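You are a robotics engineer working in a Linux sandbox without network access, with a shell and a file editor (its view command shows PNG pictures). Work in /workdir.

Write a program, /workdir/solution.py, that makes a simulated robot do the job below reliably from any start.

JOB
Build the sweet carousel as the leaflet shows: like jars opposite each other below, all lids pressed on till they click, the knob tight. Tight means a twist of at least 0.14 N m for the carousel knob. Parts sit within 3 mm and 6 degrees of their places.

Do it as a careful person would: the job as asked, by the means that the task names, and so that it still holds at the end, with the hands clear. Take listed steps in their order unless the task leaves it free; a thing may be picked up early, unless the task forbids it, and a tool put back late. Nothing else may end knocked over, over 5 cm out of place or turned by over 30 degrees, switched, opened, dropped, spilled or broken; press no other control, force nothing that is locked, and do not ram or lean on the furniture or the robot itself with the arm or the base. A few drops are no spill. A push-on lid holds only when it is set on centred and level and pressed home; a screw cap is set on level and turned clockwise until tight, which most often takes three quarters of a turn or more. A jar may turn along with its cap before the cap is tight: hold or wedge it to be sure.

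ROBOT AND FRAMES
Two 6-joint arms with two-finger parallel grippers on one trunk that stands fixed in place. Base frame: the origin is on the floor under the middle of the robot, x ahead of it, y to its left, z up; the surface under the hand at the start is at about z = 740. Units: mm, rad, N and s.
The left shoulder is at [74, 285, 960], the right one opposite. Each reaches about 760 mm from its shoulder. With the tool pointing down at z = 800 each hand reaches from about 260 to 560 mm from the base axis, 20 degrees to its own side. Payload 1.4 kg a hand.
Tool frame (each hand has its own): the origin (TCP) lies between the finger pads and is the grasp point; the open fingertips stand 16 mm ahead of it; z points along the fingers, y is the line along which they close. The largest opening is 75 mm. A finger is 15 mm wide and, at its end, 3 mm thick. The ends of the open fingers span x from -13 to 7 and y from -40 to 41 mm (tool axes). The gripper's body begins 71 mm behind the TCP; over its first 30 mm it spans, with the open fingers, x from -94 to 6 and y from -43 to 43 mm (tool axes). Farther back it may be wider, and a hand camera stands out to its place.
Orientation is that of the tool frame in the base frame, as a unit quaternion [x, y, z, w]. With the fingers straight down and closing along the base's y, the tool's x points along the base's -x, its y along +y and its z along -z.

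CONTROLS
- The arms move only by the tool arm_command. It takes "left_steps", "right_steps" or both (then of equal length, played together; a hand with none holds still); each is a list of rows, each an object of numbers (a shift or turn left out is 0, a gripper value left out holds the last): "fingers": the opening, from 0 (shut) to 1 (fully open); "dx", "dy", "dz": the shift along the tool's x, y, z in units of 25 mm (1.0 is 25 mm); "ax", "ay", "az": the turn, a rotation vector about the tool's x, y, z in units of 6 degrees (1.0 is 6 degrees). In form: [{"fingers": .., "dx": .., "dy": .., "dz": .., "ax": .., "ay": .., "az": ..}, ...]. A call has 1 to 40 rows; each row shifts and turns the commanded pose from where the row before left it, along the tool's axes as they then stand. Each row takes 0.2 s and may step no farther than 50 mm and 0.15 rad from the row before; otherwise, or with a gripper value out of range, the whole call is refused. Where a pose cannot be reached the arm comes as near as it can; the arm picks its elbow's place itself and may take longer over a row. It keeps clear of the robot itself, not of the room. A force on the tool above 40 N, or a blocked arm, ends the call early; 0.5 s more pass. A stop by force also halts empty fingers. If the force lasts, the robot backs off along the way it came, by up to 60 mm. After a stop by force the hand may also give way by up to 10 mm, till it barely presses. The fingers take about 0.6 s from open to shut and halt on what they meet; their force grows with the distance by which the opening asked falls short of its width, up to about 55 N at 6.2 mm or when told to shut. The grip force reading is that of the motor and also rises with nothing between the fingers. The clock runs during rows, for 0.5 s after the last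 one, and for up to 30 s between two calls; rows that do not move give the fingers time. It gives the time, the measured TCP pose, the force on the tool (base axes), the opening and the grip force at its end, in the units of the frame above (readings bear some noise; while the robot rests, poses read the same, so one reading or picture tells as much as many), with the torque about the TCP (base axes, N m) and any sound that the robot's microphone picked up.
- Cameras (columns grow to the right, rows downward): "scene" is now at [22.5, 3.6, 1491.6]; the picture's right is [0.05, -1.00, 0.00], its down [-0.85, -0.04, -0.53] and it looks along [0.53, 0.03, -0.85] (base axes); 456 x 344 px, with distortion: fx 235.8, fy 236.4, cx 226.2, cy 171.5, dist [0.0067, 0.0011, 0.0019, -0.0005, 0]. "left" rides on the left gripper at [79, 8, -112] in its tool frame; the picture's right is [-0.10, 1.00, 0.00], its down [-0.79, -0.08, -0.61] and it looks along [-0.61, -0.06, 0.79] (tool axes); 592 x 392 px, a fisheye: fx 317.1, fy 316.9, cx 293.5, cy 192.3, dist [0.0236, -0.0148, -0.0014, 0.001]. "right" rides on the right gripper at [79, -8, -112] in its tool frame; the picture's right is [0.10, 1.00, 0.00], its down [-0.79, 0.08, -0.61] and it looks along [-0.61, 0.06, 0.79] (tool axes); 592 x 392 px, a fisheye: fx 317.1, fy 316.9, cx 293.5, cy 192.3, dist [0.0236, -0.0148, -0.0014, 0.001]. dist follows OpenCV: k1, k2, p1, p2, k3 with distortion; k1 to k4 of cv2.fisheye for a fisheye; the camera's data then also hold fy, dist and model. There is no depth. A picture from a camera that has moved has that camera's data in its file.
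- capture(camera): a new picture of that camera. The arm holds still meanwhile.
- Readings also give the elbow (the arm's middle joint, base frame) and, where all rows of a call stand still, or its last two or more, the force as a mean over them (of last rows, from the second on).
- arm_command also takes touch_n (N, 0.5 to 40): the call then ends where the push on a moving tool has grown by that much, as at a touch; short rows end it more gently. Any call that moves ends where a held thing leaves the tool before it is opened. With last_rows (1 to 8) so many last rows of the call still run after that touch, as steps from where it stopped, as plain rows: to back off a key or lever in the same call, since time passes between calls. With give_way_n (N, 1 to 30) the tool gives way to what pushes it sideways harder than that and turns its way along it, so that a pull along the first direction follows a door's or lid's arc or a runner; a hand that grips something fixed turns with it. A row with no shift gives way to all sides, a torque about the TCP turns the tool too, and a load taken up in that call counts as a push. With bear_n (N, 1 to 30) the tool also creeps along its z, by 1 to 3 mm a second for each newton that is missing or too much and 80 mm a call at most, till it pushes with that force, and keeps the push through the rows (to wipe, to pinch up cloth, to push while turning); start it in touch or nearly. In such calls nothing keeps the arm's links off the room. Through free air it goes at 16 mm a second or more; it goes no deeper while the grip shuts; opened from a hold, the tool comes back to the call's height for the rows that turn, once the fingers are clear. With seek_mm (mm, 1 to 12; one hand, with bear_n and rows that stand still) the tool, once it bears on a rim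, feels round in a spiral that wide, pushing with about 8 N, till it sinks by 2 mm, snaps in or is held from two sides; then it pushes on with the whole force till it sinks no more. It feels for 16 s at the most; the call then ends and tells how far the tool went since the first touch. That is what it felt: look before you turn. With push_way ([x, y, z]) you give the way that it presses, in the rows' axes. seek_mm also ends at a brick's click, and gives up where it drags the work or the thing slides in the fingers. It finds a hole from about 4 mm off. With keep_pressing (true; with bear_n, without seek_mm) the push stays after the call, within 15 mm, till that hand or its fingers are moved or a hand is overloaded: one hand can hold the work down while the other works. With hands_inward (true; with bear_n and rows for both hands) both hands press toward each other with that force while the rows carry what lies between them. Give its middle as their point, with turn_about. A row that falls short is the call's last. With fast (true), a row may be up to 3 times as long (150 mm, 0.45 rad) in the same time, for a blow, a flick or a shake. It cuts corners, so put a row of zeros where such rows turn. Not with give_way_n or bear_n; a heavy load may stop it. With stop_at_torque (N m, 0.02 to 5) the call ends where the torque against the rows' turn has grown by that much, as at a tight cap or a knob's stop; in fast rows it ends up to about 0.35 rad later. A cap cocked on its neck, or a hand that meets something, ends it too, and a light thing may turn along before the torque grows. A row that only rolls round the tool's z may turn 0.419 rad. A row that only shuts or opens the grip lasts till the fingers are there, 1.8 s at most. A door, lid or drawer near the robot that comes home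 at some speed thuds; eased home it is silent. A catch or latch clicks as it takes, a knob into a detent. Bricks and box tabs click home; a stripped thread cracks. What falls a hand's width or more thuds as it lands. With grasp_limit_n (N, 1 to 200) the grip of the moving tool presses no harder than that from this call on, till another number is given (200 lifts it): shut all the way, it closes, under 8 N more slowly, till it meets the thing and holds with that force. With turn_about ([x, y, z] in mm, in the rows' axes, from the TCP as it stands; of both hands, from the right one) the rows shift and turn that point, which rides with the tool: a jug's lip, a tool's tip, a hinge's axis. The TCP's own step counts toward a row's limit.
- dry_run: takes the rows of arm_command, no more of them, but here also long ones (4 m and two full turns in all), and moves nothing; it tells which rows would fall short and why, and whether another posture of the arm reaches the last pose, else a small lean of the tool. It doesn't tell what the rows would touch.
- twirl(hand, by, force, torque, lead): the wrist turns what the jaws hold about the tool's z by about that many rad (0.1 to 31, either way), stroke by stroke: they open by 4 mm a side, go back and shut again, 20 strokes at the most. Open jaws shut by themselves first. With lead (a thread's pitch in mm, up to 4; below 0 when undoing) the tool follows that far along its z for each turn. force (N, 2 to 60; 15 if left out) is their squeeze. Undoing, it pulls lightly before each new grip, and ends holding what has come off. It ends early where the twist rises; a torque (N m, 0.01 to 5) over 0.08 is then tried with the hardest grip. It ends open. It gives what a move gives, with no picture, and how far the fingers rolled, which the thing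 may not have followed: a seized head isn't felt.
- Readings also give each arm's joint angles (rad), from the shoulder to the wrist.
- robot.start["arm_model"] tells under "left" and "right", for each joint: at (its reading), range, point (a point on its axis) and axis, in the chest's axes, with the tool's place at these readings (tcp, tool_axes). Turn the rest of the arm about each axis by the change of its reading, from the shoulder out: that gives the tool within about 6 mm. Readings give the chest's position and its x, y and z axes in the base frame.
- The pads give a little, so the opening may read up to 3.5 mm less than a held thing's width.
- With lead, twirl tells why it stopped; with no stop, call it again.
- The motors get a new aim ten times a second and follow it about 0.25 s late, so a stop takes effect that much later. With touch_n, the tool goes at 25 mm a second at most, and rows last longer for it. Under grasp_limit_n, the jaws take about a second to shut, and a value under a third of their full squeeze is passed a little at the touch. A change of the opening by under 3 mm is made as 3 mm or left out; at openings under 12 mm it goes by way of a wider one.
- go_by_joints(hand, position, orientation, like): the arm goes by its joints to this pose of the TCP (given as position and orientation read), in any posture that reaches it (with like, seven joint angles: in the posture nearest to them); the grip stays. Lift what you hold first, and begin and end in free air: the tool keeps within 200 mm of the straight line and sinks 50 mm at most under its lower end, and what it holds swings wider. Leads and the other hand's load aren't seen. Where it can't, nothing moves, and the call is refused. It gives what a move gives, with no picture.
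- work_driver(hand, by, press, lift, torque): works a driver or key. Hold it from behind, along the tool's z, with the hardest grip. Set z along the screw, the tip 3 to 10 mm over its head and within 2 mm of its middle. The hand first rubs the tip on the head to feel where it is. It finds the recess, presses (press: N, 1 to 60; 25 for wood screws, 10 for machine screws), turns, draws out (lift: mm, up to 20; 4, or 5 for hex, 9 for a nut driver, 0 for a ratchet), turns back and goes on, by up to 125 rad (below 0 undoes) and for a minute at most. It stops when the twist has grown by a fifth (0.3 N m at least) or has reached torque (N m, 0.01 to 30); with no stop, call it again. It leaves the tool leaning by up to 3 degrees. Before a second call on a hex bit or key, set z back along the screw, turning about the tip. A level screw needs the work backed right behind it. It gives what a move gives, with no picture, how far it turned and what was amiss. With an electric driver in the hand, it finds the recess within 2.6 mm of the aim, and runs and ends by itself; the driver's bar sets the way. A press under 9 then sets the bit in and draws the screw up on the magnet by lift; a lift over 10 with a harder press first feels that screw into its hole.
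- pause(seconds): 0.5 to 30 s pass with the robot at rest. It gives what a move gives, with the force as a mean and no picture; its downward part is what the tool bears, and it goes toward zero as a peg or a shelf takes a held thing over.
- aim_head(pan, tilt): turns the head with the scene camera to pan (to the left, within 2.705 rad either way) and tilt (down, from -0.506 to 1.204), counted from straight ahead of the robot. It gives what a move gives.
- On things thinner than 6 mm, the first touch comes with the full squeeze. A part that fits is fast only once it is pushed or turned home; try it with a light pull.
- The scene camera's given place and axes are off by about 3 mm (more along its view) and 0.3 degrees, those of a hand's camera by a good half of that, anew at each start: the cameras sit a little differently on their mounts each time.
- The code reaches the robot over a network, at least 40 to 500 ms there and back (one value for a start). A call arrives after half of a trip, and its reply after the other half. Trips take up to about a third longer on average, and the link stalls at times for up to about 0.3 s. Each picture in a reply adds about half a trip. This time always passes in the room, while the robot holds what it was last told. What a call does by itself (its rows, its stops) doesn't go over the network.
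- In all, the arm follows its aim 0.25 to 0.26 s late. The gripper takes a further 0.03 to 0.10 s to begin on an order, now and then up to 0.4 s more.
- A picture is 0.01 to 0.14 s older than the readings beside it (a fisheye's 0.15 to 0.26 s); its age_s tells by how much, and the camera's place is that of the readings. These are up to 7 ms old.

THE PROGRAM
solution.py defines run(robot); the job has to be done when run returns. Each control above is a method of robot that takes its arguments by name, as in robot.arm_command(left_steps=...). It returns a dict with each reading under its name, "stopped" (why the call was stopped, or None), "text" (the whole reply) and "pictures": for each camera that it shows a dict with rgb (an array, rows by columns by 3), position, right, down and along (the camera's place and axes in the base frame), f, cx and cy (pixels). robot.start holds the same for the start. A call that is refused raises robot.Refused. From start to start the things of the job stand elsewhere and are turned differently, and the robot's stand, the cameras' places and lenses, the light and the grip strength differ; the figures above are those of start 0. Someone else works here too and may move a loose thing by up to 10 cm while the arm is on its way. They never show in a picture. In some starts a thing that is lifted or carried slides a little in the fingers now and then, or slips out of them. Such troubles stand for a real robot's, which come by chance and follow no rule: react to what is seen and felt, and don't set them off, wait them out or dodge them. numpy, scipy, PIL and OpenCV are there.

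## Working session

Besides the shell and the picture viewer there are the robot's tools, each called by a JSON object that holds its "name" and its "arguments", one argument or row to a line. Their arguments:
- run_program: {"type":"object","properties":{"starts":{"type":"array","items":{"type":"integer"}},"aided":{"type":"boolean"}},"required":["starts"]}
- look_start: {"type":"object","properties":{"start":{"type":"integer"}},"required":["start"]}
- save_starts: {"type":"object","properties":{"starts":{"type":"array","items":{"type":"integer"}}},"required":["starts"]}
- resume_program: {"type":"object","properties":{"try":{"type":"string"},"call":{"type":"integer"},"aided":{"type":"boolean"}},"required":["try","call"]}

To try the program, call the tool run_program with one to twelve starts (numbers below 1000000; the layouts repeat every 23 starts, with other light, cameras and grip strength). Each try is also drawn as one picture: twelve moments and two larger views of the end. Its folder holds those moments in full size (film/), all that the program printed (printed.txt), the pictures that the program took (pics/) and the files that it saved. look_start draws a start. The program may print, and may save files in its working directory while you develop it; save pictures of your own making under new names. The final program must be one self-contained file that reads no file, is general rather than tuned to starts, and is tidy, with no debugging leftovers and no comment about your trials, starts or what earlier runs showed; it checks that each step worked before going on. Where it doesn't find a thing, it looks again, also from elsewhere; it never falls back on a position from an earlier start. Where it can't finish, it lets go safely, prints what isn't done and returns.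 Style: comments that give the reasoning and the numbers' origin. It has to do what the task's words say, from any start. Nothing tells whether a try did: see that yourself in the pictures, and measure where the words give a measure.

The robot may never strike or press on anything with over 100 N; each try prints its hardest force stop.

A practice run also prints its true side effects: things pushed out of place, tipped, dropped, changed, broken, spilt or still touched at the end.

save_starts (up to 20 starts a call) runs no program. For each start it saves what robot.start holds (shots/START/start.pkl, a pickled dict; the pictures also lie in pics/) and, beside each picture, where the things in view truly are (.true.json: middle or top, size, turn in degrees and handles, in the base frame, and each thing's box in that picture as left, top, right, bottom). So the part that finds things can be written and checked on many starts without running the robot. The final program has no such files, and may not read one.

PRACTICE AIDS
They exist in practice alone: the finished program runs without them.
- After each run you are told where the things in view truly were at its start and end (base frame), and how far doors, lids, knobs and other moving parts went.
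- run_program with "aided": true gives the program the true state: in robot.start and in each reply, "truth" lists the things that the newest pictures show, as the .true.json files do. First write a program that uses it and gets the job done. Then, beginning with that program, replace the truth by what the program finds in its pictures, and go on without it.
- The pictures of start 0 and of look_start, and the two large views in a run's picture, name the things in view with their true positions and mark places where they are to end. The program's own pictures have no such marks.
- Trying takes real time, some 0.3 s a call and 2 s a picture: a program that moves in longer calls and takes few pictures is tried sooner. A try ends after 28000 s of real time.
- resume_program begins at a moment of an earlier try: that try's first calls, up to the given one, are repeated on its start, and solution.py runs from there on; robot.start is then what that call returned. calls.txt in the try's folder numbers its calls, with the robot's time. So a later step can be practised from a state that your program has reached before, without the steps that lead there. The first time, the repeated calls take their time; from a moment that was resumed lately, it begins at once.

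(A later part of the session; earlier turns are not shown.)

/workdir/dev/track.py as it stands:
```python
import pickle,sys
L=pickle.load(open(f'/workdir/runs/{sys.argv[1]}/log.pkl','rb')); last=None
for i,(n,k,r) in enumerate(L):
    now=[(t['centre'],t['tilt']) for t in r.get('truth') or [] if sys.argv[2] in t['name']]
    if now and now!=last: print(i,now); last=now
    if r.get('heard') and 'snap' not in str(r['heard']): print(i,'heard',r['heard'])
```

```bash
cd /workdir && cat src/h_job.py
```

```text
# ---------------------------------------------------------------- the job

# How far the hand may lean. Tipped backward, it lifts its camera over the robot's plate, for parts that stand by it.
EASY_LEANS = np.array([32, 38, 44, 50, 53, 56]) * DEG
LEANS = np.r_[EASY_LEANS, np.array([25, 60, 15, 64, 68, 0, -15]) * DEG, STRETCH]
LIDS = ("white lid", "blue lid")
HEMMED_IN = 2.5         # the strain of a pick with about 5 mm to spare
# Heights above the foot's underside: the top of the threaded stud, and the spindle's shoulder below it.
STUD_TOP, SHOULDER = 221.0, 208.0
# The knob rests 4 mm down on the stud and is tight with its underside about on the shoulder.
KNOB_REST, KNOB_PITCH = STUD_TOP - 4, 1.25
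POCKET_FLOOR, POCKET_DEPTH = 3.0, 7.0
LID_DEPTH = 7.6         # how far a lid comes down over its jar: 7 mm when set on, 8.3 when pressed home
TIPS_APART = 14.0       # the opening for pressing with both fingertips


class Job(Hands):
    def fitted(self, *names):
        return [part for name in names for part in self.world.named(name) if part.fitted]

    def facing(self, arm, tier, place):
        """The turn of a tier that brings this place on it to the side nearest the arm."""
        return wrap(bearing(shoulder(arm.hand) - tier.place()) - bearing(place - tier.place()))

    def far_round(self, arm, tier, place):
        """A cost for working far round a tier, where the spindle and the jars get between the camera and the place."""
        return (self.facing(arm, tier, place) / (100 * DEG)) ** 4

    @staticmethod
    def bother(angle):
        """What turning a tier by this angle costs, on the scale of the planner's strain."""
        return 1 + .4 * abs(angle) if angle else 0

    # -- from the table into a seat

    def settings(self, arm, part, seats):
        """For each lean, the best (cost, seat, turn of its tier) for this arm to set such a part into."""
        options = {lean: [] for lean in LEANS}
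        tier, ways = seats[0].tier(), [(seats, 0)]
        if tier:
            seat = min(seats, key=lambda seat: abs(self.facing(arm, tier, seat.place())))
            if abs(self.facing(arm, tier, seat.place())) > 20 * DEG:
                ways.append(([seat], self.facing(arm, tier, seat.place())))
        for some, angle in ways:
            with (tier or part).turned(angle):
                planner = self.planner(arm)
                for seat, lean in itertools.product(some, LEANS):
                    strain = planner.setting(part, usual_hold(part.kind, lean), seat)[0]
                    strain += self.far_round(arm, tier, seat.place()) if tier else 0
                    options[lean].append((strain + self.bother(angle), seat, angle))
        return {lean: cheapest(options[lean]) for lean in LEANS}

    def plans(self, parts, seats):
        """Ways to get on with these like parts, each a cost and an action with its arguments."""
        picks, sets = {}, {}
        for arm in self.arms:
            planner = self.planner(arm)
            for lean, setting in self.settings(arm, parts[0], seats).items():
                # At a middling lean the hand's camera sees both the sides and the tops of things.
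                unease = ((lean - 38 * DEG) / (35 * DEG)) ** 2
                picks[arm, lean] = cheapest((planner.pick(part, lean)[0] + unease + part.grudge(arm, lean), part) for part in parts)
                sets[arm, lean] = setting[0] + unease, *setting[1:]
        for (arm, lean), (cost, part) in picks.items():
            more, seat, angle = sets[arm, lean]
            yield (cost + more, self.turn_tier, seat.tier(), angle) if angle else (cost + more, self.bring, arm, part, lean, seat)
        # A part that no single hold can bring to its seat is first stood where a better hold can be had.
        giver = min(picks, key=lambda key: picks[key][0])
        taker = min((key for key in sets if 0 < key[1] <= 50 * DEG), key=lambda key: sets[key][0])
        yield picks[giver][0] + sets[taker][0] + 2.5, self.hand_on, picks[giver][1], *giver, *taker

    def advance(self, seats):
        """Does the next thing toward fitting one more part. seats lists, for each kind, the seats that it may take."""
        self.find(seats)
        for part in self.world.parts:
            if part.lies():
                return self.stand_up(part)
        if any(self.make_room(part) for part in self.movable() if part.name not in seats):
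            return
        waiting = [part for name in seats for part in self.world.named(name) if not part.fitted]
        # A part that sits badly blocks its seat, so it is set anew first.
        waiting = [part for part in waiting if part.seat] or waiting
        kinds = {part.name: [other for other in waiting if other.name == part.name] for part in waiting}
        cost, action, *arguments = cheapest(plan for name, parts in kinds.items() for plan in self.plans(parts, seats[name]))
        if cost < np.inf:
            action(*arguments)
        elif not self.clear_way(waiting[0]):
            self.peek(self.nearest_arms(waiting[0].place())[0], waiting[0].place())
            raise Trouble(f"no arm can bring the {waiting[0].name} to its place")

    def movable(self):
        """The parts that may be stood elsewhere on the table for a while; four attempts are the most for each."""
        return [part for part in self.world.parts if part.kind.grip and self.world.loose(part) and not part.lost and not part.lies() and part.moves < 4]

    def easiest_pick(self, part, *until, gone=()):
        """The least strain of taking a part, with the heading, the arm and the lean for it."""
        return cheapest((*planner.pick(part, lean, gone=gone), planner.arm, lean)
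                        for planner in (self.planner(arm, *until) for arm in self.arms) for lean in LEANS)

    def make_room(self, part):
        """Moves a part that is wanted later, if the growing carousel would hem it in. True if something was moved."""
        later = [self.planner(arm, part.name) for arm in self.nearest_arms(part.place())]
        if any(planner.pick(part, lean)[0] < HEMMED_IN for lean in LEANS for planner in later):
            return False
        now, later = self.easiest_pick(part)[0], self.easiest_pick(part, part.name)[0]
        return self.move_aside(part) if now + 1 < later else later == np.inf and self.clear_way(part)

    def clear_way(self, part):
        """Moves the neighbour that is most in the way of taking a part, if it is the neighbours that prevent it."""
        others = [other for other in self.movable() if other is not part]
        strain, heading, arm, lean = self.easiest_pick(part, gone=others)
        if strain + 1 >= self.easiest_pick(part)[0]:
            return False
        return self.unblock(arm, grasp_pose(part.place(), part.kind, heading, lean), part.kind, others)

    def unblock(self, arm, T, kind, others):
        """Moves the one of these parts that is most in the way of the hand at T."""
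        hand = as_blobs(np.vstack(arm.balls(T, open_width(kind))))
        other = min(others, key=lambda other: gaps(hand, np.array(part_blobs(other, other.pose()))).min())
        return self.move_aside(other, hand[hand[:, 2] - hand[:, 5] < CLUTTER_TOP + 10])

    def move_aside(self, part, shunned=()):
        strain, _, arm, lean = self.easiest_pick(part)
        if strain < np.inf:
            self.hand_on(part, arm, lean, self.nearest_arms(self.world.named("foot")[0].place())[0], 38 * DEG, shunned)
        return strain < np.inf

    def hand_on(self, part, arm, lean, taker, its_lean, shunned=()):
        part.moves += 1
        seat = self.free_spot(arm, part, usual_hold(part.kind, lean), 0.0, taker, its_lean, shunned)
        if seat is None:
            part.attempts.append((arm, lean))
            raise Trouble(f"there is no free spot for the {part.name}")
        self.bring(arm, part, lean, seat)

    def bring(self, arm, part, lean, seat):
        part.attempts.append((arm, lean))
        heading = self.planner(arm).pick(part, lean)[1]
        # A tier is heavy for its narrow hub. At full stretch the pads meet a part short of its middle, where a hard
        # grip would squeeze it away.
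        force = 200 if part.kind.pockets else 15 if lean == STRETCH else 35
        if self.take(arm, part, lambda: grasp_pose(part.place(), part.kind, heading, lean), force):
            self.deliver(arm, part, seat)

    def deliver(self, arm, part, seat):
        arm.last_lid = part if part.name in LIDS and seat.host else None
        for tries_left in (2, 1, 0):
            try:
                self.lower(arm, seat)
                if part.name == "knob" and seat.host:
                    self.start_thread(arm, seat)
                break
            except Trouble as trouble:
                holds = self.still_holds(arm)
                # What slips out right over its seat has most likely dropped into it.
                if not holds and seat.host and apart(part.place(), seat.place()) < 5:
                    break
                if not holds or not tries_left:
                    raise
                print(f"Once more, as {trouble}.")
        self.let_go(arm, seat)
        if seat.host:
            self.confirm(arm, part)

    # -- standing up what has fallen over

    def side_grasps(self, part, gone=()):
        """The hand takes a lying part lengthwise, and stands it up by changing its own lean. The ways to do so, best
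        first, each (cost, arm, lean with the part upright, tool pose in the part's frame, tip at letting go)."""
        kind, lying, ways = part.kind, tilt(part.pose()), []
        # A squat jar tipped by 25 degrees falls onto its bottom; its limit is 42. The other parts must stand straight.
        most_tip = (25 if kind.glass else 4) * DEG
        # The camera must clear the table: see grasp_pose.
        most_lean = 60 * DEG + np.arcsin((kind.grip[2] - 30) / 156)
        for arm in self.arms:
            planner = self.planner(arm)
            for end, lean, roll in itertools.product((1, -1), np.arange(-30, 61, 6) * DEG, np.arange(-30, 31, 15) * DEG):
                upright = lean + end * lying
                grasp = frame(R=turn(2, roll + np.pi * (end < 0))) @ invert(side_hold(kind, upright))
                T = part.pose() @ grasp
                cost = planner.strain([T, hovering(kind, T)], (open_width(kind), 0), touched=(part, "table"), gone=gone)
                if cost == np.inf or arm.lowest(T, open_width(kind)) < TABLE + 1:
                    continue
                cost += (roll / (25 * DEG)) ** 2 + part.grudge(arm, upright)
                tip = np.clip(upright - np.clip(upright, 0, most_lean), -most_tip, most_tip)
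                if -40 * DEG < upright - tip < most_lean + DEG:
                    ways.append((cost + (tip / most_tip) ** 2 + (min(upright - tip, 0) / (25 * DEG)) ** 2, arm, upright, grasp, tip))
                # Failing that, it is laid down again where the arm is more nimble.
                ways.append((cost + 15 + (lean / (40 * DEG) - .6) ** 2, arm, upright, grasp, end * lying))
        return sorted(ways, key=lambda way: way[0])

    def stand_up(self, part):
        if part.origin:
            # A closer look may show that it doesn't lie there after all.
            return self.find([part.name])
        hopeless = set()
        for _, arm, lean, grasp, tip in self.side_grasps(part):
            seat = (arm, lean, tip) not in hopeless and self.free_spot(arm, part, side_hold(part.kind, lean), tip)
            if seat:
                part.attempts.append((arm, lean))
                if self.take(arm, part, lambda: part.pose() @ grasp):
                    self.deliver(arm, part, seat)
                return
            hopeless.add((arm, lean, tip))
        others = self.movable()
        if not any(self.unblock(arm, part.pose() @ grasp, part.kind, others)
                   for _, arm, _, grasp, _ in self.side_grasps(part, others)[:5] if others):
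            raise Trouble(f"no arm can pick the fallen {part.name} up")

    # -- turning a tier

    def turn_tier(self, tier, angle):
        """Turns a tier toward this angle by leading one of its jars round; a fingertip on the plate would slip."""

        def heading(arm, jar):
            # Halfway between the arm's own plane and facing the spindle.
            own = bearing(jar.place() - shoulder(arm.hand))
            return own + wrap(bearing(tier.place() - jar.place()) - own) / 2

        def at(arm, jar, lean, turned=0.0):
            with tier.turned(turned):
                return grasp_pose(jar.place(), jar.kind, heading(arm, jar), lean)

        jars, options = [part for part in self.world.parts if part.parent is tier and part.fitted], [(np.inf,)]
        for arm in self.arms:
            worst = dict.fromkeys(itertools.product(jars, EASY_LEANS), 0)
            for share in np.linspace(0, 1, 6):
                with tier.turned(share * angle):
                    planner = self.planner(arm)
                    for jar, lean in worst:
                        T = at(arm, jar, lean)
                        strain = planner.strain([T, hovering(jar.kind, T)], open_width(jar.kind), touched=(jar, tier))
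                        worst[jar, lean] = max(worst[jar, lean], strain + self.far_round(arm, tier, jar.place()))
                options += [(strain + 3 * (1 - share), arm, *how, share * angle) for how, strain in worst.items() if share > .3]
        strain, *how = cheapest(options)
        if strain == np.inf:
            raise Trouble(f"no arm can turn the {tier.name}")
        arm, jar, lean, angle = how
        if not self.reach(arm, jar, partial(at, arm, jar, lean)):
            return
        self.pinch(arm, jar, 15)
        hold = invert(arm.pose()) @ jar.pose()
        try:
            arm.follow([at(arm, jar, lean, u * angle) for u in pace(abs(angle) / .2)], free=False, rest=2)
        finally:
            before, after = (bearing(place - tier.place()) for place in (jar.place(), (arm.pose() @ hold)[:3, 3]))
            tier.spin_by(after - before, 0)
            self.world.jostle(jar, spun=15)
            arm.grip(open_width(jar.kind, 7))
            self.withdraw(arm, jar, tier)
        self.confirm(arm, jar)

    def learn_spin(self, arm, tier):
        if tier.spin_unknown():
            self.world.look("scene")
        for aside in (0, .6, -.6):
            if tier.spin_unknown():
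                self.peek(arm, tier.place(), 280, 45 * DEG, aside)
        if tier.spin_unknown():
            raise Trouble(f"can't see how the {tier.name} is turned")

    # -- pressing a lid home

    def pressing_pose(self, arm, lid, lean, height=0):
        top = apply(lid.pose(), [0, 0, lid.kind.solids[0][2]])
        return fingertip_pose(top + height * UP, bearing(top - shoulder(arm.hand)), lean)

    def pressings(self, lid):
        """Ways to press a lid, each (cost, turn of its tier, arm, lean, lid). An upright, near hand pushes hardest."""
        tier = lid.seat.tier()
        for arm in self.arms:
            facing = self.facing(arm, tier, lid.place())
            for angle in (0, facing) if abs(facing) > 15 * DEG else (0,):
                with tier.turned(angle):
                    planner = self.planner(arm)
                    poses = {lean: [self.pressing_pose(arm, lid, lean, height) for height in (-5, 25)]
                             for lean in np.arange(5, 41, 5) * DEG}
                for lean, (low, high) in poses.items():
                    # Lids click at up to 18 N. Off to the side, the push also turns the tier.
                    weak = max(0, 23 + 3 * lid.failures - arm.strength(low)) / 3
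                    aside = ((facing - angle) / (55 * DEG / (1 + lid.failures))) ** 4
                    strain = planner.strain([low, high], TIPS_APART, touched=lid.chain()[:2])
                    yield strain + weak + aside + self.bother(angle), angle, arm, lean, lid

    def press(self, arm, lean, lid):
        self.travel(arm, self.pressing_pose(arm, lid, lean, 25), TIPS_APART)
        self.world.belief.loosen(lid, play(1, 1, 1.5))
        self.confirm(arm, lid)
        self.travel(arm, self.pressing_pose(arm, lid, lean, 25), TIPS_APART)
        touch, force, arm.last_lid = self.pressing_pose(arm, lid, lean), 6, lid
        try:
            # A light push first tips the tier as far as it goes. Each harder one starts from where the arm's links
            # have given way to.
            down = arm.eased(lambda u: shifted(touch, 25 * (1 - u) * UP), 12)
            arm.follow(down + [touch] * 3, free=False, push=[0] * len(down) + [2, 4, force])
            touch = arm.pose()
            for more in np.unique(np.minimum([17, 21, 25, 29], arm.strength(touch))):
                arm.follow([shifted(touch, (arm.pose() - touch)[2, 3] * UP)] * 4, free=False,
                           push=np.linspace(force, more, 5)[1:], rest=2)
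                force = more
                if lid.clicked:
                    break
            arm.follow([touch] * 5, free=False, push=np.linspace(force, 0, 6)[1:], rest=0)
        except Trouble as trouble:
            print(f"Pressing ended early, as {trouble}.")
        self.world.jostle(lid, spun=15)
        self.withdraw(arm, *lid.chain()[:2])
        self.world.belief.loosen(lid, play(1, 1, 1.5))
        self.confirm(arm, lid)
        lid.fast = lid.clicked
        if not lid.fast:
            lid.failures += 1
            # After two presses without a click it is lifted off and set on anew.
            lid.fitted = lid.failures % 2 == 1
            raise Trouble(f"the {lid.name} did not click at {force:.0f} N")

    # -- screwing the knob on
    # The hand can't point straight down at that height, so it leans and swings about the spindle instead of rolling.

    def start_thread(self, arm, seat):
        """Turns the knob a little while it is still held, so that its thread bites before the fingers open."""
        planner, hold, heading = self.planner(arm), arm.held.local, heading_of(arm.pose())

        def at(angle):
            return tool_for(hold, seat.place() - 4 * UP, heading - angle)

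        angle = next((angle for angle in np.arange(60, 20, -10) * DEG
                      if planner.strain([at(angle)], arm.opening, touched=(seat.host,)) < 2), 20 * DEG)
        arm.follow([at(u * angle) for u in pace(angle / .09)], free=False)

    def swings(self, knob):
        """Ways to work the knob, each (cost, arm, lean, how far the hand can swing to either side)."""
        for arm in self.arms:
            planner, own = self.planner(arm), bearing(knob.place() - shoulder(arm.hand))
            for lean, span in itertools.product(np.arange(30, 61, 6) * DEG, np.arange(20, 61, 10) * DEG):
                poses = [grasp_pose(knob.place(), knob.kind, own + u * span, lean) for u in (1, -1, 0)]
                yield planner.strain(poses, open_width(knob.kind, 6), touched=knob.chain()) + 2 / span, arm, lean, span

    def screw(self):
        """Step: turns the knob clockwise, stroke by stroke, till the pads slip on it."""
        if not self.stack("knob", KNOB_REST):
            return False
        world, knob = self.world, self.fitted("knob")[0]
        if knob.fast:
            return True
        cost, arm, lean, span = cheapest(self.swings(knob))
        if cost == np.inf:
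            raise Trouble("no arm can turn the knob")
        own, opening = bearing(knob.place() - shoulder(arm.hand)), open_width(knob.kind, 6)
        sink = KNOB_PITCH * span / np.pi

        def at(angle, height=0):
            return grasp_pose(knob.place() + height * UP, knob.kind, own + angle, lean)

        self.travel(arm, shifted(at(span, 25), -15 * ray(own + span)), opening)
        world.look(arm.hand)
        arm.move(at(span))
        firm = 0
        try:
            # Half as many strokes again as the thread's length calls for.
            for stroke in range(int(1.5 * (KNOB_REST - SHOULDER) / sink) + 4):
                self.pinch(arm, knob, 45)
                # The stroke ends before it has slowed down, as the twist in the pads relaxes within a second.
                reply = arm.follow([at(span * (1 - 2 * u), -1 - sink * u) for u in pace(2 * span / .13)[:-3]], free=False, rest=0)
                # Turning freely, the joints' friction reads as up to 0.1 N m; at 45 N the pads slip at about 0.3.
                firm = firm + 1 if reply[arm.hand + "_moment"][2] > .22 else 0
                knob.local[2, 3] = max(SHOULDER + .5, knob.local[2, 3] - sink * (firm == 0))
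                world.belief.loosen(knob, play(0, .5))
                # After the last stroke the hand swings back only halfway, where it has most room to leave.
                back = span if firm == 2 else 2 * span
                arm.follow([at(u * back - span) for u in pace(back / .145)], opening)
                if firm == 2:
                    break
                if stroke % 6 == 5:
                    world.look(arm.hand)
        finally:
            arm.grip(opening)
            self.withdraw(arm, knob)
        knob.seat = knob.seat._replace(spot=np.array([0, 0, SHOULDER + 1]))
        world.belief.loosen(knob, play(.5, 2.5, 1.5))
        world.jostle(self.fitted("small tier")[0], spun=15)
        if firm < 2:
            raise Trouble("the knob turns without getting tight")
        self.confirm(arm, knob)
        knob.fast = True
        return True

    # -- the steps: each call does one more thing, and tells whether the step is complete

    def stack(self, name, height):
        """Step: threads a part onto the spindle, to rest with its underside at this height."""
        if not self.fitted(name):
            self.find(["foot"])
            catches = tuple(edge - height for edge in (STUD_TOP, SHOULDER) if edge > height)
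            # The holes are up to 0.4 mm wider than the spindle, which lets a tier lean by a few degrees.
            loose = play(.5, .6, 2.5) if KINDS[name].pockets else play(.3, .4, .7)
            self.advance({name: [Seat(self.world.named("foot")[0], np.array([0, 0, height]), catches, loose)]})
        return bool(self.fitted(name))

    def fill(self, tier_name, *names):
        """Step: stands jars in a tier's pockets. With two kinds, those alike go opposite each other."""
        tier = self.fitted(tier_name)[0]
        pockets = [Seat(tier, np.r_[place, POCKET_FLOOR], (POCKET_DEPTH,), play(.7, .4, .7)) for place in tier.kind.pockets]
        filled = {i: jar.name for i, pocket in enumerate(pockets) for jar in self.fitted(*names)
                  if np.array_equal(jar.seat.spot, pocket.spot)}
        if len(filled) < len(pockets):
            self.learn_spin(self.nearest_arms(tier.place())[0], tier)
            self.advance({name: [pocket for i, pocket in enumerate(pockets) if i not in filled
                                 and all((other == name) == ((i - k) % len(names) == 0) for k, other in filled.items())]
                          for name in names if len(self.fitted(name)) < KINDS[name].count})
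        return len(filled) == len(pockets)

    def cap(self, name, *jar_names):
        """Step: sets a lid on each jar and presses it till it clicks. The tier is turned only when nothing is handy."""
        jars, lids = self.fitted(*jar_names), self.fitted(name)
        bare = [jar for jar in jars if not any(lid.parent is jar for lid in lids)]
        if not bare and all(lid.fast for lid in lids):
            return True
        tier = jars[0].parent
        self.learn_spin(self.nearest_arms(tier.place())[0], tier)
        ways = [way for lid in lids if not lid.fast for way in self.pressings(lid)]
        cost, angle, *how = cheapest(ways + [(1e9, 0)])
        if how and not angle:
            self.press(*how)
        elif bare:
            self.advance({name: [Seat(jar, np.array([0, 0, jar.kind.solids[-1][2] - LID_DEPTH]), (LID_DEPTH,), play(.3, .7, 1))
                                 for jar in bare]})
        elif how:
            self.turn_tier(tier, angle)
        else:
            raise Trouble(f"no arm can press the {name}")
        return False

    def persist(self, steps):
        """Works on the first of these steps that isn't complete, till all are. So a mishap to an earlier step is
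        mended too. It gives up when the same trouble comes for the fifth time."""
        troubles = []
        for _ in range(50):
            try:
                self.empty_hands()
                if all(step(*arguments) for _, step, *arguments in steps):
                    return
            except (Trouble, self.robot.Refused) as trouble:
                troubles.append(str(trouble))
                if troubles.count(str(trouble)) == 5:
                    raise Trouble(trouble)
                print(f"Trying again, as {trouble}.")
        raise Trouble("it does not get on")

    def finish(self):
        """Leaves nothing in the fingers and both arms clear of the table."""
        for action, *arguments in [(self.empty_hands,)] + [(self.park, arm) for arm in self.arms]:
            try:
                action(*arguments)
            except (Trouble, self.robot.Refused) as trouble:
                print(f"While clearing the hands: {trouble}.")

    def steps(self):
        """The leaflet's steps; the foot already stands on the table. Each part rests on the one before it."""
        return [("the washer", self.stack, "washer", 35),
                ("the large tier", self.stack, "large tier", 43),
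                ("the large jars", self.fill, "large tier", "grape jar", "lemon jar"),
                ("the white lids", self.cap, "white lid", "grape jar", "lemon jar"),
                ("the sleeve", self.stack, "sleeve", 73),
                ("the small tier", self.stack, "small tier", 148),
                ("the knob", self.screw),
                ("the mint jars", self.fill, "small tier", "mint jar"),
                ("the blue lids", self.cap, "blue lid", "mint jar")]


def run(robot):
    job = Job(robot)
    steps, done = job.steps(), 0
    try:
        job.survey()
        for done, (what, *_) in enumerate(steps):
            job.persist(steps[:done + 1])
            print(f"Done: {what}.")
    except (Trouble, robot.Refused) as trouble:
        print(f"Giving up, as {trouble}. Not done: {', '.join(what for what, *_ in steps[done:])}.")
    finally:
        job.finish()
```

```bash
cd /workdir && cat src/f_plan.py; python dev/track.py 045_start50 knob | head -30
```

```text
# ---------------------------------------------------------------- planning

CLUTTER_TOP = TABLE + 75        # the tallest loose part, the sleeve
STRETCH = 72 * DEG              # as a lean, it stands for the hold that reaches farthest
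TABLE_BLOB = blob((0, 0, 0), 1e4, TABLE)
# The robot's plate as a row of discs with two small ones for its corners, the arms' bases and the head's mast.
ROBOT_BLOBS = np.array([blob((PLATE[0] - 108, y, 0), 110, PLATE[2]) for y in np.linspace(108 - PLATE[1], PLATE[1] - 108, 13)]
                       + [blob((PLATE[0] - 18, side * (PLATE[1] - 18), 0), 24, PLATE[2]) for side in (1, -1)]
                       + [blob(shoulder(hand) + [0, y, -100], 58, 45) for hand in SIDE for y in (-45, 45)]
                       + [blob(shoulder(hand), 66, 45) for hand in SIDE] + [blob((-20, 0, 1200), 50, 400)])
# The room that each tier takes up with its jars: radius, bottom and top above the table.
LADEN_TIERS = {"large tier": (98, 43, 122), "small tier": (82, 148, 215)}


def part_blobs(part, T):
    blobs, slant = [], np.sin(tilt(T))
    for radius, bottom, top in part.kind.solids:
        # A tipped cylinder is cut into slices that, seen from above, are no longer than its radius.
        n = 1 + int((top - bottom) * slant / radius)
        half = (top - bottom) / n / 2
        blobs += [blob(apply(T, [0, 0, bottom + (2 * i + 1) * half]), radius, half * abs(T[2, 2]) + radius * slant) for i in range(n)]
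    return blobs


def as_blobs(balls):
    return np.c_[balls[:, :3], np.zeros((len(balls), 2)), balls[:, 3]]


def fingertip_pose(point, heading, lean):
    R = attitude(heading, lean)
    return frame(point - R @ FINGERTIP, R)


def grasp_pose(place, kind, heading, lean):
    """The tool pose that holds a part standing at this place."""
    radius, usual, highest = kind.grip
    # The camera's middle is 156 mm from the fingertips, and level with them at a lean of 60 degrees. As it sinks,
    # the grip moves up to keep it 25 mm above the table, or at least 20.5.
    stretched, lean = lean == STRETCH, min(lean, 60 * DEG - np.arcsin(max((TABLE + 20.5 - place[2] - highest) / 156, -1)))
    # The pad lies ahead of the fingertips' corner by half a fingertip when the tool points down, and evenly about it
    # at 45 degrees. Where no more lean is to be had, the last bit of reach comes from pinching short of the middle.
    ahead = -radius / 3 if stretched else 7.5 * (lean / (45 * DEG) - 1)
    height = np.clip(TABLE + 25 - 156 * np.sin(60 * DEG - lean) - place[2], usual, highest)
    # Tipped backward, the other corner of the 15 mm wide fingertips is the lowest.
    height += 15 * np.sin(max(-lean, 0))
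    return fingertip_pose(place + height * UP + ahead * ray(heading), heading, lean)


def usual_hold(kind, lean):
    """A part's pose in the tool after it was taken from the table with this lean."""
    return invert(grasp_pose(TABLE * UP, kind, 0.0, lean)) @ frame(TABLE * UP)


def side_hold(kind, lean):
    """The pose in the tool of a part taken while it lies. lean: that of the hand when the part is upright again.
    The middle of the pads is on its axis, as near its top as it can be gripped."""
    R = attitude(0, lean)
    return invert(frame((kind.grip[2] + 2) * UP - R @ [-1, 0, 10], R))


def resting(kind, hold, tip):
    """A stand-in for a hold, which is upright when the part is tipped away from the wrist by this angle."""
    return hold @ frame(R=turn(2, heading_of(invert(hold)))) @ invert(tipped(kind, tip))


def tool_for(hold, place, heading):
    """The tool pose, at this heading, that stands a part with this pose in the tool upright at a place."""
    R = level(frame(R=attitude(heading, 0)) @ hold)[:3, :3] @ hold[:3, :3].T
    R = turn(2, heading - heading_of(R)) @ R
    return frame(place - R @ hold[:3, 3], R)


def heading_of(T):
    return bearing(T[:3, 1]) - np.pi / 2


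def open_width(kind, spare=11):
    return min(FULL_OPENING, 2 * (kind.grip[0] + spare))


def hover_height(kind):
    """How far above its hold the hand waits: fingertips over the part's top, and far enough for an even descent."""
    return max(25, kind.solids[-1][2] - kind.grip[1] + 8)


def hovering(kind, T):
    """Where the hand waits to take a part at T. With the steep lean that far parts need, it also stands up to 8 mm
    back, so that the elbow has a clear way to move as the hand comes down, and its friction a known side."""
    return shifted(T, hover_height(kind) * UP - np.interp(np.pi - tilt(T), (45 * DEG, 55 * DEG), (0, 8)) * ray(heading_of(T)))


class Planner:
    """Answers where an arm has room, for the things as they are believed to stand when it is made, or as they will
    stand by the time that the leaflet calls for the kind named until."""

    def __init__(self, world, arm, until="washer"):
        self.arm, self.easel_room = arm, world.easel_room
        other = next(a for a in world.arms.values() if a is not arm)
        built = list(KINDS)[1:list(KINDS).index(until)]
        # A lid that has clicked is one piece with its jar.
        entries = [(part.parent if part.clicked else part, b) for part in world.parts
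                   if part.chain()[-1].parent is not arm and not (part.name in built and world.loose(part))
                   for b in part_blobs(part, part.pose())]
        entries += [(None, blob(foot.place() + (bottom + top) / 2 * UP, radius, (top - bottom) / 2))
                    for name, (radius, bottom, top) in LADEN_TIERS.items() if name in built for foot in world.named("foot")]
        entries += [("table", TABLE_BLOB)] + [(None, b) for b in ROBOT_BLOBS]
        self.owners, self.blobs = [owner for owner, _ in entries], np.array([b for _, b in entries])
        self.other_arm = as_blobs(np.vstack(other.balls(other.pose(), other.opening)))[::2]

    def but(self, spared):
        return self.blobs[[not any(owner is s for s in spared) for owner in self.owners]]

    def blobs_at(self, T, opening):
        """The fingers, and the rest of the hand and forearm. The upper arm starts on the robot, so it is left out."""
        fingers, rest = self.arm.balls(T, opening)
        return as_blobs(fingers), as_blobs(rest[:-4])

    def room(self, T, opening, gone=(), touched=(), cargo=None):
        """The least gap of the arm with its tool at T. Parts that are gone do not count; those that are touched
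        count for the arm but not for its fingers. cargo is a held part with its pose in the tool."""
        fingers, rest = self.blobs_at(T, opening)
        least = min(gaps(fingers, self.but((*gone, *touched))).min(), gaps(rest, self.but(gone)).min(),
                    self.easel_room(np.vstack([fingers, rest])).min())
        if gaps(rest, ROBOT_BLOBS).min() < 70:
            # The robot refuses poses in which, by its own readings, the hand comes within about 12 mm of it.
            as_read = self.blobs_at(forward(self.arm.hand, self.arm.joints_for(T))[0], opening)
            least = min(least, gaps(np.vstack(as_read), ROBOT_BLOBS).min() - 12)
        if cargo:
            load = np.array(part_blobs(cargo[0], T @ cargo[1]))
            least = min(least, gaps(load, self.but(gone)).min(), self.easel_room(load).min())
        return least

    def strain(self, poses, opening, **spared):
        """A cost for standing at all of these poses: it grows as gaps and joint ranges run out; inf if they do."""
        joints = min(self.arm.room_in_joints(T) for T in poses)
        if joints < .05:
            return np.inf
        room = min(self.room(T, opening, **spared) for T in poses)
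        # Reaching far across the robot's front takes the arm close by the other one.
        across = max(0, SIDE[self.arm.hand] * bearing(poses[0][:3, 3] - shoulder(self.arm.hand)) - 50 * DEG)
        shaky = max(self.arm.shakiness(T) for T in poses)
        return np.inf if room < 2 else .05 / joints + (8 / min(room, 25)) ** 2 + (across / (12 * DEG)) ** 2 + shaky

    def best_heading(self, place, poses_at, opening, aside=0.0, **spared):
        """The least strain and its heading. The arm likes to work in its own plane, unless it is to turn aside."""
        own = bearing(place - shoulder(self.arm.hand)) + aside
        best = np.inf, own
        for off in np.outer([0, 7, 14, 22, 31, 41, 52, 65, 80, 100], [DEG, -DEG]).ravel()[1:]:
            if .6 * off ** 2 < best[0]:
                best = min(best, (.6 * off ** 2 + self.strain(poses_at(own + off), opening, **spared), own + off))
        return best

    def pick(self, part, lean, place=None, gone=()):
        """The least strain of taking a part (from another place, if given) with this lean, and the heading for it."""
        gone, place = (gone, part.place()) if place is None else ((part,), place)

        def poses(heading):
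            T = grasp_pose(place, part.kind, heading, lean)
            return [T, hovering(part.kind, T)]
        # Nothing else may stand where the fingers pass as they shut.
        strain, heading = self.best_heading(place, poses, (open_width(part.kind, 7), 0), touched=(part, "table"), gone=gone)
        return strain + 2 * (lean == STRETCH), heading

    def setting(self, part, hold, seat):
        """The least strain of setting a part into a seat, the heading for it, and the height from which the part
        must slide down by itself: on the spindle, the gripper's body stops the hand early."""
        place, top, options = seat.place(), max(seat.catches, default=0), []
        # On the table it does no harm if the camera touches first and the part is let go a few millimetres up.
        hold, spare = resting(part.kind, hold, seat.tip), 0 if seat.host else 5
        # A slide of up to 80 mm makes no sound, and it starts 20 mm or more below the last catch.
        for slide in range(0, int(np.clip(min(seat.catches, default=0) - 20, 0, 80)) + 1, 10):
            strain, heading = self.best_heading(
                place, lambda heading: [tool_for(hold, place + height * UP, heading) for height in (top + 22, slide + spare)],
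                open_width(part.kind, 7), seat.aside, gone=(part,), touched=(seat.host or "table",))
            options.append((strain + slide / 30, heading, slide))
            if strain < .5:
                break
        return cheapest(options)

    def route(self, goal, opening):
        """Tool poses that lead to the goal with the most room, up to 30 mm, by the shortest of a few detours."""
        arm, start = self.arm, self.arm.pose()
        cargo = arm.held and (arm.held, arm.held.local)
        hub = shoulder(arm.hand)

        def room(T):
            others = gaps(as_blobs(np.vstack(arm.balls(T, opening)))[::3], self.other_arm).min() - 20
            return min(self.room(T, opening, cargo=cargo), others)

        def via(T, radius, height):
            out = min(radius, apart(T[:3, 3], hub)) * ray(bearing(T[:3, 3] - hub))
            return frame([*(hub + out)[:2], max(height, T[2, 3])], T[:3, :3])

        def unwound(T):
            return frame(T[:3, 3], attitude(bearing(T[:3, 3] - hub), 35 * DEG))

        def astray(T):
            return shifted(T, dice.normal(100 * UP - 50 * ray(heading_of(T)), 60))

        def length(stops):
            return sum(np.linalg.norm(a[:3, 3] - b[:3, 3]) for a, b in zip(stops, stops[1:]))

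        ways, dice = [[start, goal]], np.random.default_rng(0)
        for radius, height in itertools.product((900, 420, 340, 270), (0, 900, 960, 1010, 1060)):
            a, b = via(start, radius, height), via(goal, radius, height)
            ways += [[start, a, goal], [start, b, goal], [start, a, b, goal]]
        ways.sort(key=length)
        # Between two far-turned holds of the wrist, the short way round may lead through its stops.
        ways += [[start, unwound(via(start, 340, height)), unwound(via(goal, 340, height)), goal] for height in (930, 1010)]
        # Where the carousel blocks all plain detours, random ones find a way round it.
        plain = len(ways)
        for _ in range(150):
            a, b = astray(start), astray(goal)
            ways += [[start, via(b, 340, 1010), b, goal], [start, a, via(a, 340, 1010), goal], [start, a, b, goal]]
        # Near either end the path need only be as free as that end is, and gain room as it leaves it.
        ends = [(T[:3, 3], np.array([room(T) - 2, arm.room_in_joints(T) - .02])) for T in (start, goal)]
        best = -22, None
        for i, stops in enumerate(ways):
            poses, spare = arm.swing(stops, 32), np.inf
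            for T in poses[::-4] + poses:
                gap, joints = np.min([(30, 0), *(free + np.linalg.norm(T[:3, 3] - end) / [7, 400] for end, free in ends)], 0)
                spare = min(spare, room(T) - gap) if arm.room_in_joints(T) >= joints else -np.inf
                if spare <= best[0]:
                    break
            else:
                best = spare, poses
            if best[0] >= (0 if i < plain else -5):
                break
        if best[1] is None:
            raise Trouble(f"the {arm.hand} arm has no free way")
        return best[1]
476 [([474.0, 301.0, 756.0], 180)]
784 [([472.0, 304.0, 756.0], 180)]
```

```bash
cd /workdir && cat src/d_arm.py
```

```text
# ---------------------------------------------------------------- an arm

FULL_OPENING = 75.0
FINGERTIP = np.array([6.5, 0, 16])      # the corner of the fingers that is lowest when the tool leans
# The joints are springs (N m / rad) with dry friction, so each stops short of its command by a dead band (rad), which
# grows with each N m that the joint bears, give or take a scatter. All were fitted to readings of moves and pushes.
STIFFNESS = np.array([80, 80, 80, 10, 10, 10.0])
DEAD_BAND, DEAD_BAND_PER_NM = np.array([[3.4, .6, 4.2, 3.6, 2.8, 3.6], [0, 1.2, .5, 2.7, 19, 0]]) / 1000
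SCATTER = np.array([2.5, 5, 5.5, 6.5, 4, 4]) / 1000
# Mean and spread of the error model: the stand's shift (mm) and tilt; each joint's zero; the links' bending per N m
# at joints 2 to 5; each joint's backlash; and a small rest in each joint that changes as the arm moves on.
ARM_ERRORS = np.r_[np.zeros(12), .001, .002, .006, .004, np.full(6, -.001), np.zeros(6)]
ARM_SPREADS = np.r_[6, 4, 4, .012, .018, .005, np.full(6, .035), .003, .003, .006, .008, np.full(6, .0015), np.full(6, .0015)]


def blob(middle, radius=0.0, half_height=0.0, rounding=0.0):
    """Everything that can collide is an upright cylinder with a rounded skin; a ball is one of no size."""
    return [*middle, radius, half_height, rounding]


def gaps(a, b):
    """The distance between each of the blobs a and each of the blobs b; below zero where they overlap."""
    a, b = a[:, None], b[None]
    across = apart(a, b) - a[..., 3] - b[..., 3]
    up = abs(a[..., 2] - b[..., 2]) - a[..., 4] - b[..., 4]
    return (np.hypot(np.maximum(across, 0), np.maximum(up, 0)) + np.minimum(np.maximum(across, up), 0)
            - a[..., 5] - b[..., 5])


def finger_balls():
    """One finger, its inner face at y = 0: a wedge 15 mm wide and 3 thick at its end, 70 wide and 22 thick near its
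    root, where it flares out to the body's width."""
    balls = [(-70, 12, -57, 9), (-87, 13, -61, 8)]
    for z in (14.5, 6, -3, -13, -25, -39, -54):
        r = np.interp(z, (-55, 14.5), (11, 1.5))
        near, far = 7 - r, np.interp(z, (-62, -43, -11, 15), (-66, -52, -31, -8.6)) + r
        balls += [(x, r, z, r) for x in np.linspace(near, far, 3 if z > -10 else 4)]
    return np.array(balls)


FINGER = finger_balls()
# The camera's stalk, the gripper's body as the task gives it, and the wrist behind it.
BODY = np.array([(x, 0, -125, 9) for x in (50, 30, 10)] + [(x, y, -80, 15) for x in (-79, -56, -32, -9) for y in (-28, 0, 28)]
                + [(x, y, -67, 4) for x in (-90, -44, 2) for y in (-39, -13, 13, 39)]
                + [(-44, 0, -125, 36), (-44, 0, -168, 40)], float)


class Drive:
    """How to command an arm so that its joints come to rest where they should. Rows are only steps from the robot's
    own aim, which can't be read and creeps a little with each call. A Kalman filter follows that aim, a passing offset
    of each joint and its friction (as a share of the usual), from where moves in free air end."""

    def __init__(self, hand, pose):
        self.hand, self.aim = hand, pose
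        self.offset, self.friction = np.zeros(6), np.ones(6)
        self.sense = np.zeros(6)    # which way each joint last moved, from -1 to 1
        self.cov = np.zeros((18, 18))
        self.cov[12:, 12:] = .15 ** 2 * (1 + np.eye(6))
        self.doubt(.5)

    def doubt(self, shift, turned=None):
        """The aim may have moved by so many mm, and have turned by 5 mrad for each unless the angle is given."""
        spread = adjoint(self.aim) * np.repeat([shift, shift / 200 if turned is None else turned], 3)
        self.cov[:6, :6] += spread @ spread.T

    def command(self, q, dead_band):
        return q + self.offset + self.friction * dead_band * self.sense

    def learn(self, q, dead_band):
        """The arm has come to rest in free air. q: the joint readings, less the joints' give under the load."""
        fade = np.repeat([1, .85, 1], 6)
        self.offset *= .85
        self.cov = self.cov * np.outer(fade, fade) + np.diag(np.repeat([0, .0015, 0], 6) ** 2)
        T, points, axes = forward(self.hand, self.command(q, dead_band))
        off, rates = T @ invert(self.aim), joint_motions(points, axes)
        mapping = np.hstack([np.eye(6), -rates, -rates * dead_band * self.sense])
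        noise = rates * SCATTER ** 2 @ rates.T + np.diag(play(.1, .1) ** 2)
        gain = self.cov @ mapping.T @ np.linalg.inv(mapping @ self.cov @ mapping.T + noise)
        change = gain @ np.r_[off[:3, 3], rotvec(off[:3, :3])]
        self.cov -= gain @ mapping @ self.cov
        self.aim = nudge(change[:6]) @ self.aim
        self.offset += change[6:12]
        self.friction = np.clip(self.friction + change[12:], .3, 2)

    def rows_to(self, goal):
        """The rows that take the aim to this pose; each may hold 50 mm and 0.15 rad."""
        step, self.aim = invert(self.aim) @ goal, goal
        n = int(max(np.linalg.norm(step[:3, 3]) / 49, np.linalg.norm(rotvec(step[:3, :3])) / .147)) + 1
        piece = rotvec(step[:3, :3]) / n
        shifts = [step[:3, 3] @ nudge(np.r_[0, 0, 0, i * piece])[:3, :3] / n for i in range(n)]
        return [dict(zip(("dx", "dy", "dz", "ax", "ay", "az"), np.r_[shift / 25, piece / (6 * DEG)].tolist())) for shift in shifts]


class Arm:
    """Knows where its tool truly is, as far as the belief does, and moves it there."""

    def __init__(self, robot, belief, hand):
        self.robot, self.belief, self.hand = robot, belief, hand
        self.errors = ARM_ERRORS.copy()
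        belief.add(self, ARM_SPREADS)
        self.held, self.q, self.push = None, None, 0.0
        self.last_lid = None    # the lid that the hand touched last; a click may come as late as when it lets go
        self.read(robot.start)
        self.drive = Drive(hand, self.read_pose)
        self.mount = invert(self.read_pose) @ camera_frame(robot.start["pictures"][hand])
        self.camera = Node(belief, self, self.mount, play(1.6, 2, .2, .2))
        self.body = np.vstack([[*apply(self.mount, [0, 0, -9]), 17], BODY])

    def read(self, reply):
        self.read_pose = frame(reply[self.hand + "_position"],
                               Rotation.from_quat(reply[self.hand + "_orientation"]).as_matrix())
        self.opening = reply[self.hand + "_gripper_width"]
        if self.last_lid and re.search("snap|click", str(reply.get("heard"))):
            self.last_lid.clicked = True
        self.set_joints(inverse(self.hand, self.read_pose))

    def set_joints(self, q):
        if self.q is not None:
            # The model's small rest is forgotten over a third of a radian of joint travel.
            kept, rest = np.exp(-np.linalg.norm(q - self.q) / .35), slice(self.states.stop - 6, self.states.stop)
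            self.errors[-6:] *= kept
            self.belief.replace(rest, kept * np.eye(len(self.belief.cov))[rest])
            self.belief.cov[rest, rest] += np.diag((1 - kept ** 2) * ARM_SPREADS[-6:] ** 2)
        self.q, self.known = q, None

    def correct(self, change):
        self.errors += change
        self.known = None

    def load(self, q, push=0.0):
        """Joint torques from the weight of what is held, and from pushing down with the fingertips."""
        T, points, axes = forward(self.hand, q)
        weight = self.held.kind.weight if self.held else 0
        return joint_torques(points, axes, apply(T, [0, 0, 8] if self.held else FINGERTIP), (push - weight) * UP)

    def burden(self, q):
        """Joint torques from the weight of the arm and of what it holds."""
        T, points, axes = forward(self.hand, q)
        torque = self.load(q)
        # Rough weights (N) of the upper arm, forearm, wrist and gripper, each borne by the joints before it.
        for joints, at, weight in ((2, points[1:3].mean(0), 15), (3, points[2:4].mean(0), 10),
                                   (4, points[4], 9), (5, points[5] + 80 * T[:3, 2], 7)):
            torque[:joints] += joint_torques(points, axes, at, -weight * UP)[:joints]
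        return torque

    def dead_band(self, q):
        return DEAD_BAND + DEAD_BAND_PER_NM * abs(self.burden(q))

    def effects(self, q):
        """How the true joint angles depend on the errors that follow the stand's."""
        return np.hstack([np.eye(6), np.diag(self.burden(q))[:, 1:5], np.diag(self.drive.sense), np.eye(6)])

    def stand(self):
        return frame(shoulder(self.hand)) @ nudge(self.errors[:6]) @ frame(-shoulder(self.hand))

    def pose(self):
        if self.known is None:
            self.known = self.stand() @ forward(self.hand, self.q + self.effects(self.q) @ self.errors[6:])[0]
        return self.known

    def motion(self):
        effects = self.effects(self.q)
        _, points, axes = forward(self.hand, self.q + effects @ self.errors[6:])
        J = np.zeros((6, len(self.belief.cov)))
        J[:, self.states] = np.hstack([adjoint(frame(shoulder(self.hand))),
                                       adjoint(self.stand()) @ joint_motions(points, axes) @ effects])
        return J

    def true_joints(self, T):
        return inverse(self.hand, invert(self.stand()) @ T)

    def joints_for(self, T):
        """The joint readings at which the tool truly stands at T."""
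        q = self.true_joints(T)
        return q - self.effects(q) @ self.errors[6:]

    def room_in_joints(self, T):
        """How far (rad) the joints stay from their stops at T. An elbow within 0.16 rad of straight counts as one."""
        q = self.true_joints(T) - self.errors[6:12]
        return min((q - Q_LOW).min(), (Q_HIGH - q).min(), q[2] - .4)

    def shakiness(self, T):
        """A cost for working with the elbow under 0.5 rad from straight, where friction lets the hand stray by 10 mm."""
        return (max(.75 - self.true_joints(T)[2] + self.errors[8], 0) / .15) ** 2

    def balls(self, T, opening):
        """The fingers, at one opening or several, and the rest of the arm as balls (x, y, z, radius), with the tool
        at T. The upper arm's four balls come last."""
        fingers = np.vstack([(FINGER + [0, width / 2, 0, 0]) * [1, side, 1, 1] for width in np.ravel(opening) for side in (1, -1)])
        _, points, axes = forward(self.hand, inverse(self.hand, T))
        # The fifth joint's motor and its bracket stand out from the wrist, on the side away from the camera.
        out = -SIDE[self.hand] * axes[4]
        links = [(*(points[4] + 66 * out), 38), (*(points[3:5].mean(0) + 45 * out), 38)]
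        links += [(*(points[i] + u * (points[i + 1] - points[i])), 48) for i in (2, 1) for u in (.25, .5, .75, 1)]
        fingers, body = (np.c_[apply(T, b[:, :3]), b[:, 3]] for b in (fingers, self.body))
        return fingers, np.vstack([body, links])

    def lowest(self, T, opening):
        """The height of the fingers' lowest point."""
        return min(z - radius for _, _, z, radius in self.balls(T, opening)[0])

    def send(self, aims, opening=None, **options):
        """Plays these commanded poses, at least a row for each; 40 rows fit into a call."""
        drive, rows = self.drive, []
        for aim in aims:
            rows += drive.rows_to(aim)
        if opening is not None:
            rows[0]["fingers"] = float(np.clip(opening / FULL_OPENING, 0, 1))
        for first in range(0, len(rows), 40):
            reply = self.robot.arm_command(**{self.hand + "_steps": rows[first:first + 40]}, **options)
            self.read(reply)
            drive.doubt(.2, 0)
            if "out of reach" in reply["text"]:
                drive.doubt(15)
            if reply["stopped"]:
                # After a stop the robot aims at where it stands.
                drive.aim, drive.sense, self.push = self.read_pose, np.zeros(6), 0.0
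                drive.doubt(3)
                raise Trouble(f"the {self.hand} arm was stopped: {reply['stopped']}")
        return reply

    def follow(self, poses, opening=None, free=True, push=0.0, rest=1):
        """Moves through these true tool poses, pushing down with so many newtons (one figure, or one for each pose).
        Each joint is commanded ahead by its dead band and by its give under the load. free: it ends in free air."""
        # A row that only moves the fingers lasts till they are there.
        drive, before = self.drive, self.q - self.load(self.q, self.push) / STIFFNESS
        aims = [] if opening is None else [drive.aim]
        for T, self.push in zip(poses, np.broadcast_to(push, len(poses))):
            q = self.joints_for(T)
            q -= self.load(q, self.push) / STIFFNESS
            drive.sense, before = np.clip(drive.sense + (q - before) / .003, -1, 1), q
            aims.append(forward(self.hand, drive.command(q, self.dead_band(q)))[0])
        reply = self.send(aims + aims[-1:] * rest, opening)
        if free and self.short_of(poses[-1]) > 8:
            # Either the aim was lost or something is in the way; both call for starting from where the hand is.
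            drive.doubt(15)
        if free:
            drive.learn(self.q - self.load(self.q) / STIFFNESS, self.dead_band(self.q))
        return reply

    def short_of(self, T):
        return np.linalg.norm(self.pose()[:3, 3] - T[:3, 3])

    def move(self, T, step=12, **options):
        """A straight move that starts and ends gently, with rows of this many mm at the most."""
        return self.follow(self.eased(partial(between, self.pose(), T), step), **options)

    def eased(self, path, step):
        """Poses along path(0..1). A radian of turning counts as 300 mm and one of the elbow as 200: near full stretch
        the elbow must swing far for each millimetre, which sets the arm rocking unless it is done slowly."""
        shares = np.linspace(0, 1, 7)
        poses = [path(u) for u in shares]
        whole = invert(poses[0]) @ poses[-1]
        length = max(np.linalg.norm(whole[:3, 3]), 300 * np.linalg.norm(rotvec(whole[:3, :3])), 1)
        way = np.r_[0, np.cumsum(np.maximum(length / 6, 200 * abs(np.diff([self.true_joints(T)[2] for T in poses]))))]
        return [path(u) for u in np.interp(way[-1] * pace(way[-1] / step), way, shares)]

    def swing(self, stops, step):
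        """Poses for swinging about the shoulder from each of these poses to the next."""
        legs = [(a, b) for a, b in zip(stops, stops[1:]) if not np.allclose(a, b)] or [(stops[0], stops[-1])]
        return [T for leg in legs for T in self.eased(partial(swung, self.hand, *leg), step)]

    def strength(self, T):
        """The hardest push (N) at T: an arm counts as blocked once its command runs 130 mm or 0.43 rad ahead."""
        q = self.joints_for(T)
        step = invert(forward(self.hand, q)[0]) @ forward(self.hand, q - self.load(q, 20) / STIFFNESS)[0]
        return 20 * min(125 / np.linalg.norm(step[:3, 3]), .41 / np.linalg.norm(rotvec(step[:3, :3])))

    def grip(self, opening, **options):
        return self.send([self.drive.aim] * 2, opening, **options)


def between(A, B, u):
    return frame(A[:3, 3] + u * (B[:3, 3] - A[:3, 3]), A[:3, :3] @ nudge(np.r_[0, 0, 0, u * rotvec(A[:3, :3].T @ B[:3, :3])])[:3, :3])


def pace(steps):
    """Shares up to 1 on a cosine's pace, for a way that is so many of its longest steps long."""
    n = max(3, int(np.ceil(np.pi / 2 * steps)))
    return (1 - np.cos(np.pi * np.arange(1, n + 1) / n)) / 2


def swung(hand, A, B, u):
    """The pose at the share u of a swing about the shoulder from A to B; it stays in reach where both ends are."""
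    hub = frame(shoulder(hand))
    a, b = (bearing(T[:3, 3] - hub[:3, 3]) for T in (A, B))
    flat_a, flat_b = (frame(R=turn(2, -angle)) @ invert(hub) @ T for angle, T in ((a, A), (b, B)))
    flat = between(flat_a, flat_b, u)
    # Far out it keeps to the chord, since an arc would bulge toward whatever stands behind the parts.
    flat[0, 3] = max(min(flat[0, 3], 350), flat[0, 3] * np.cos((b - a) / 2) / np.cos((b - a) * (u - .5)))
    return hub @ frame(R=turn(2, a + u * (b - a))) @ flat
```

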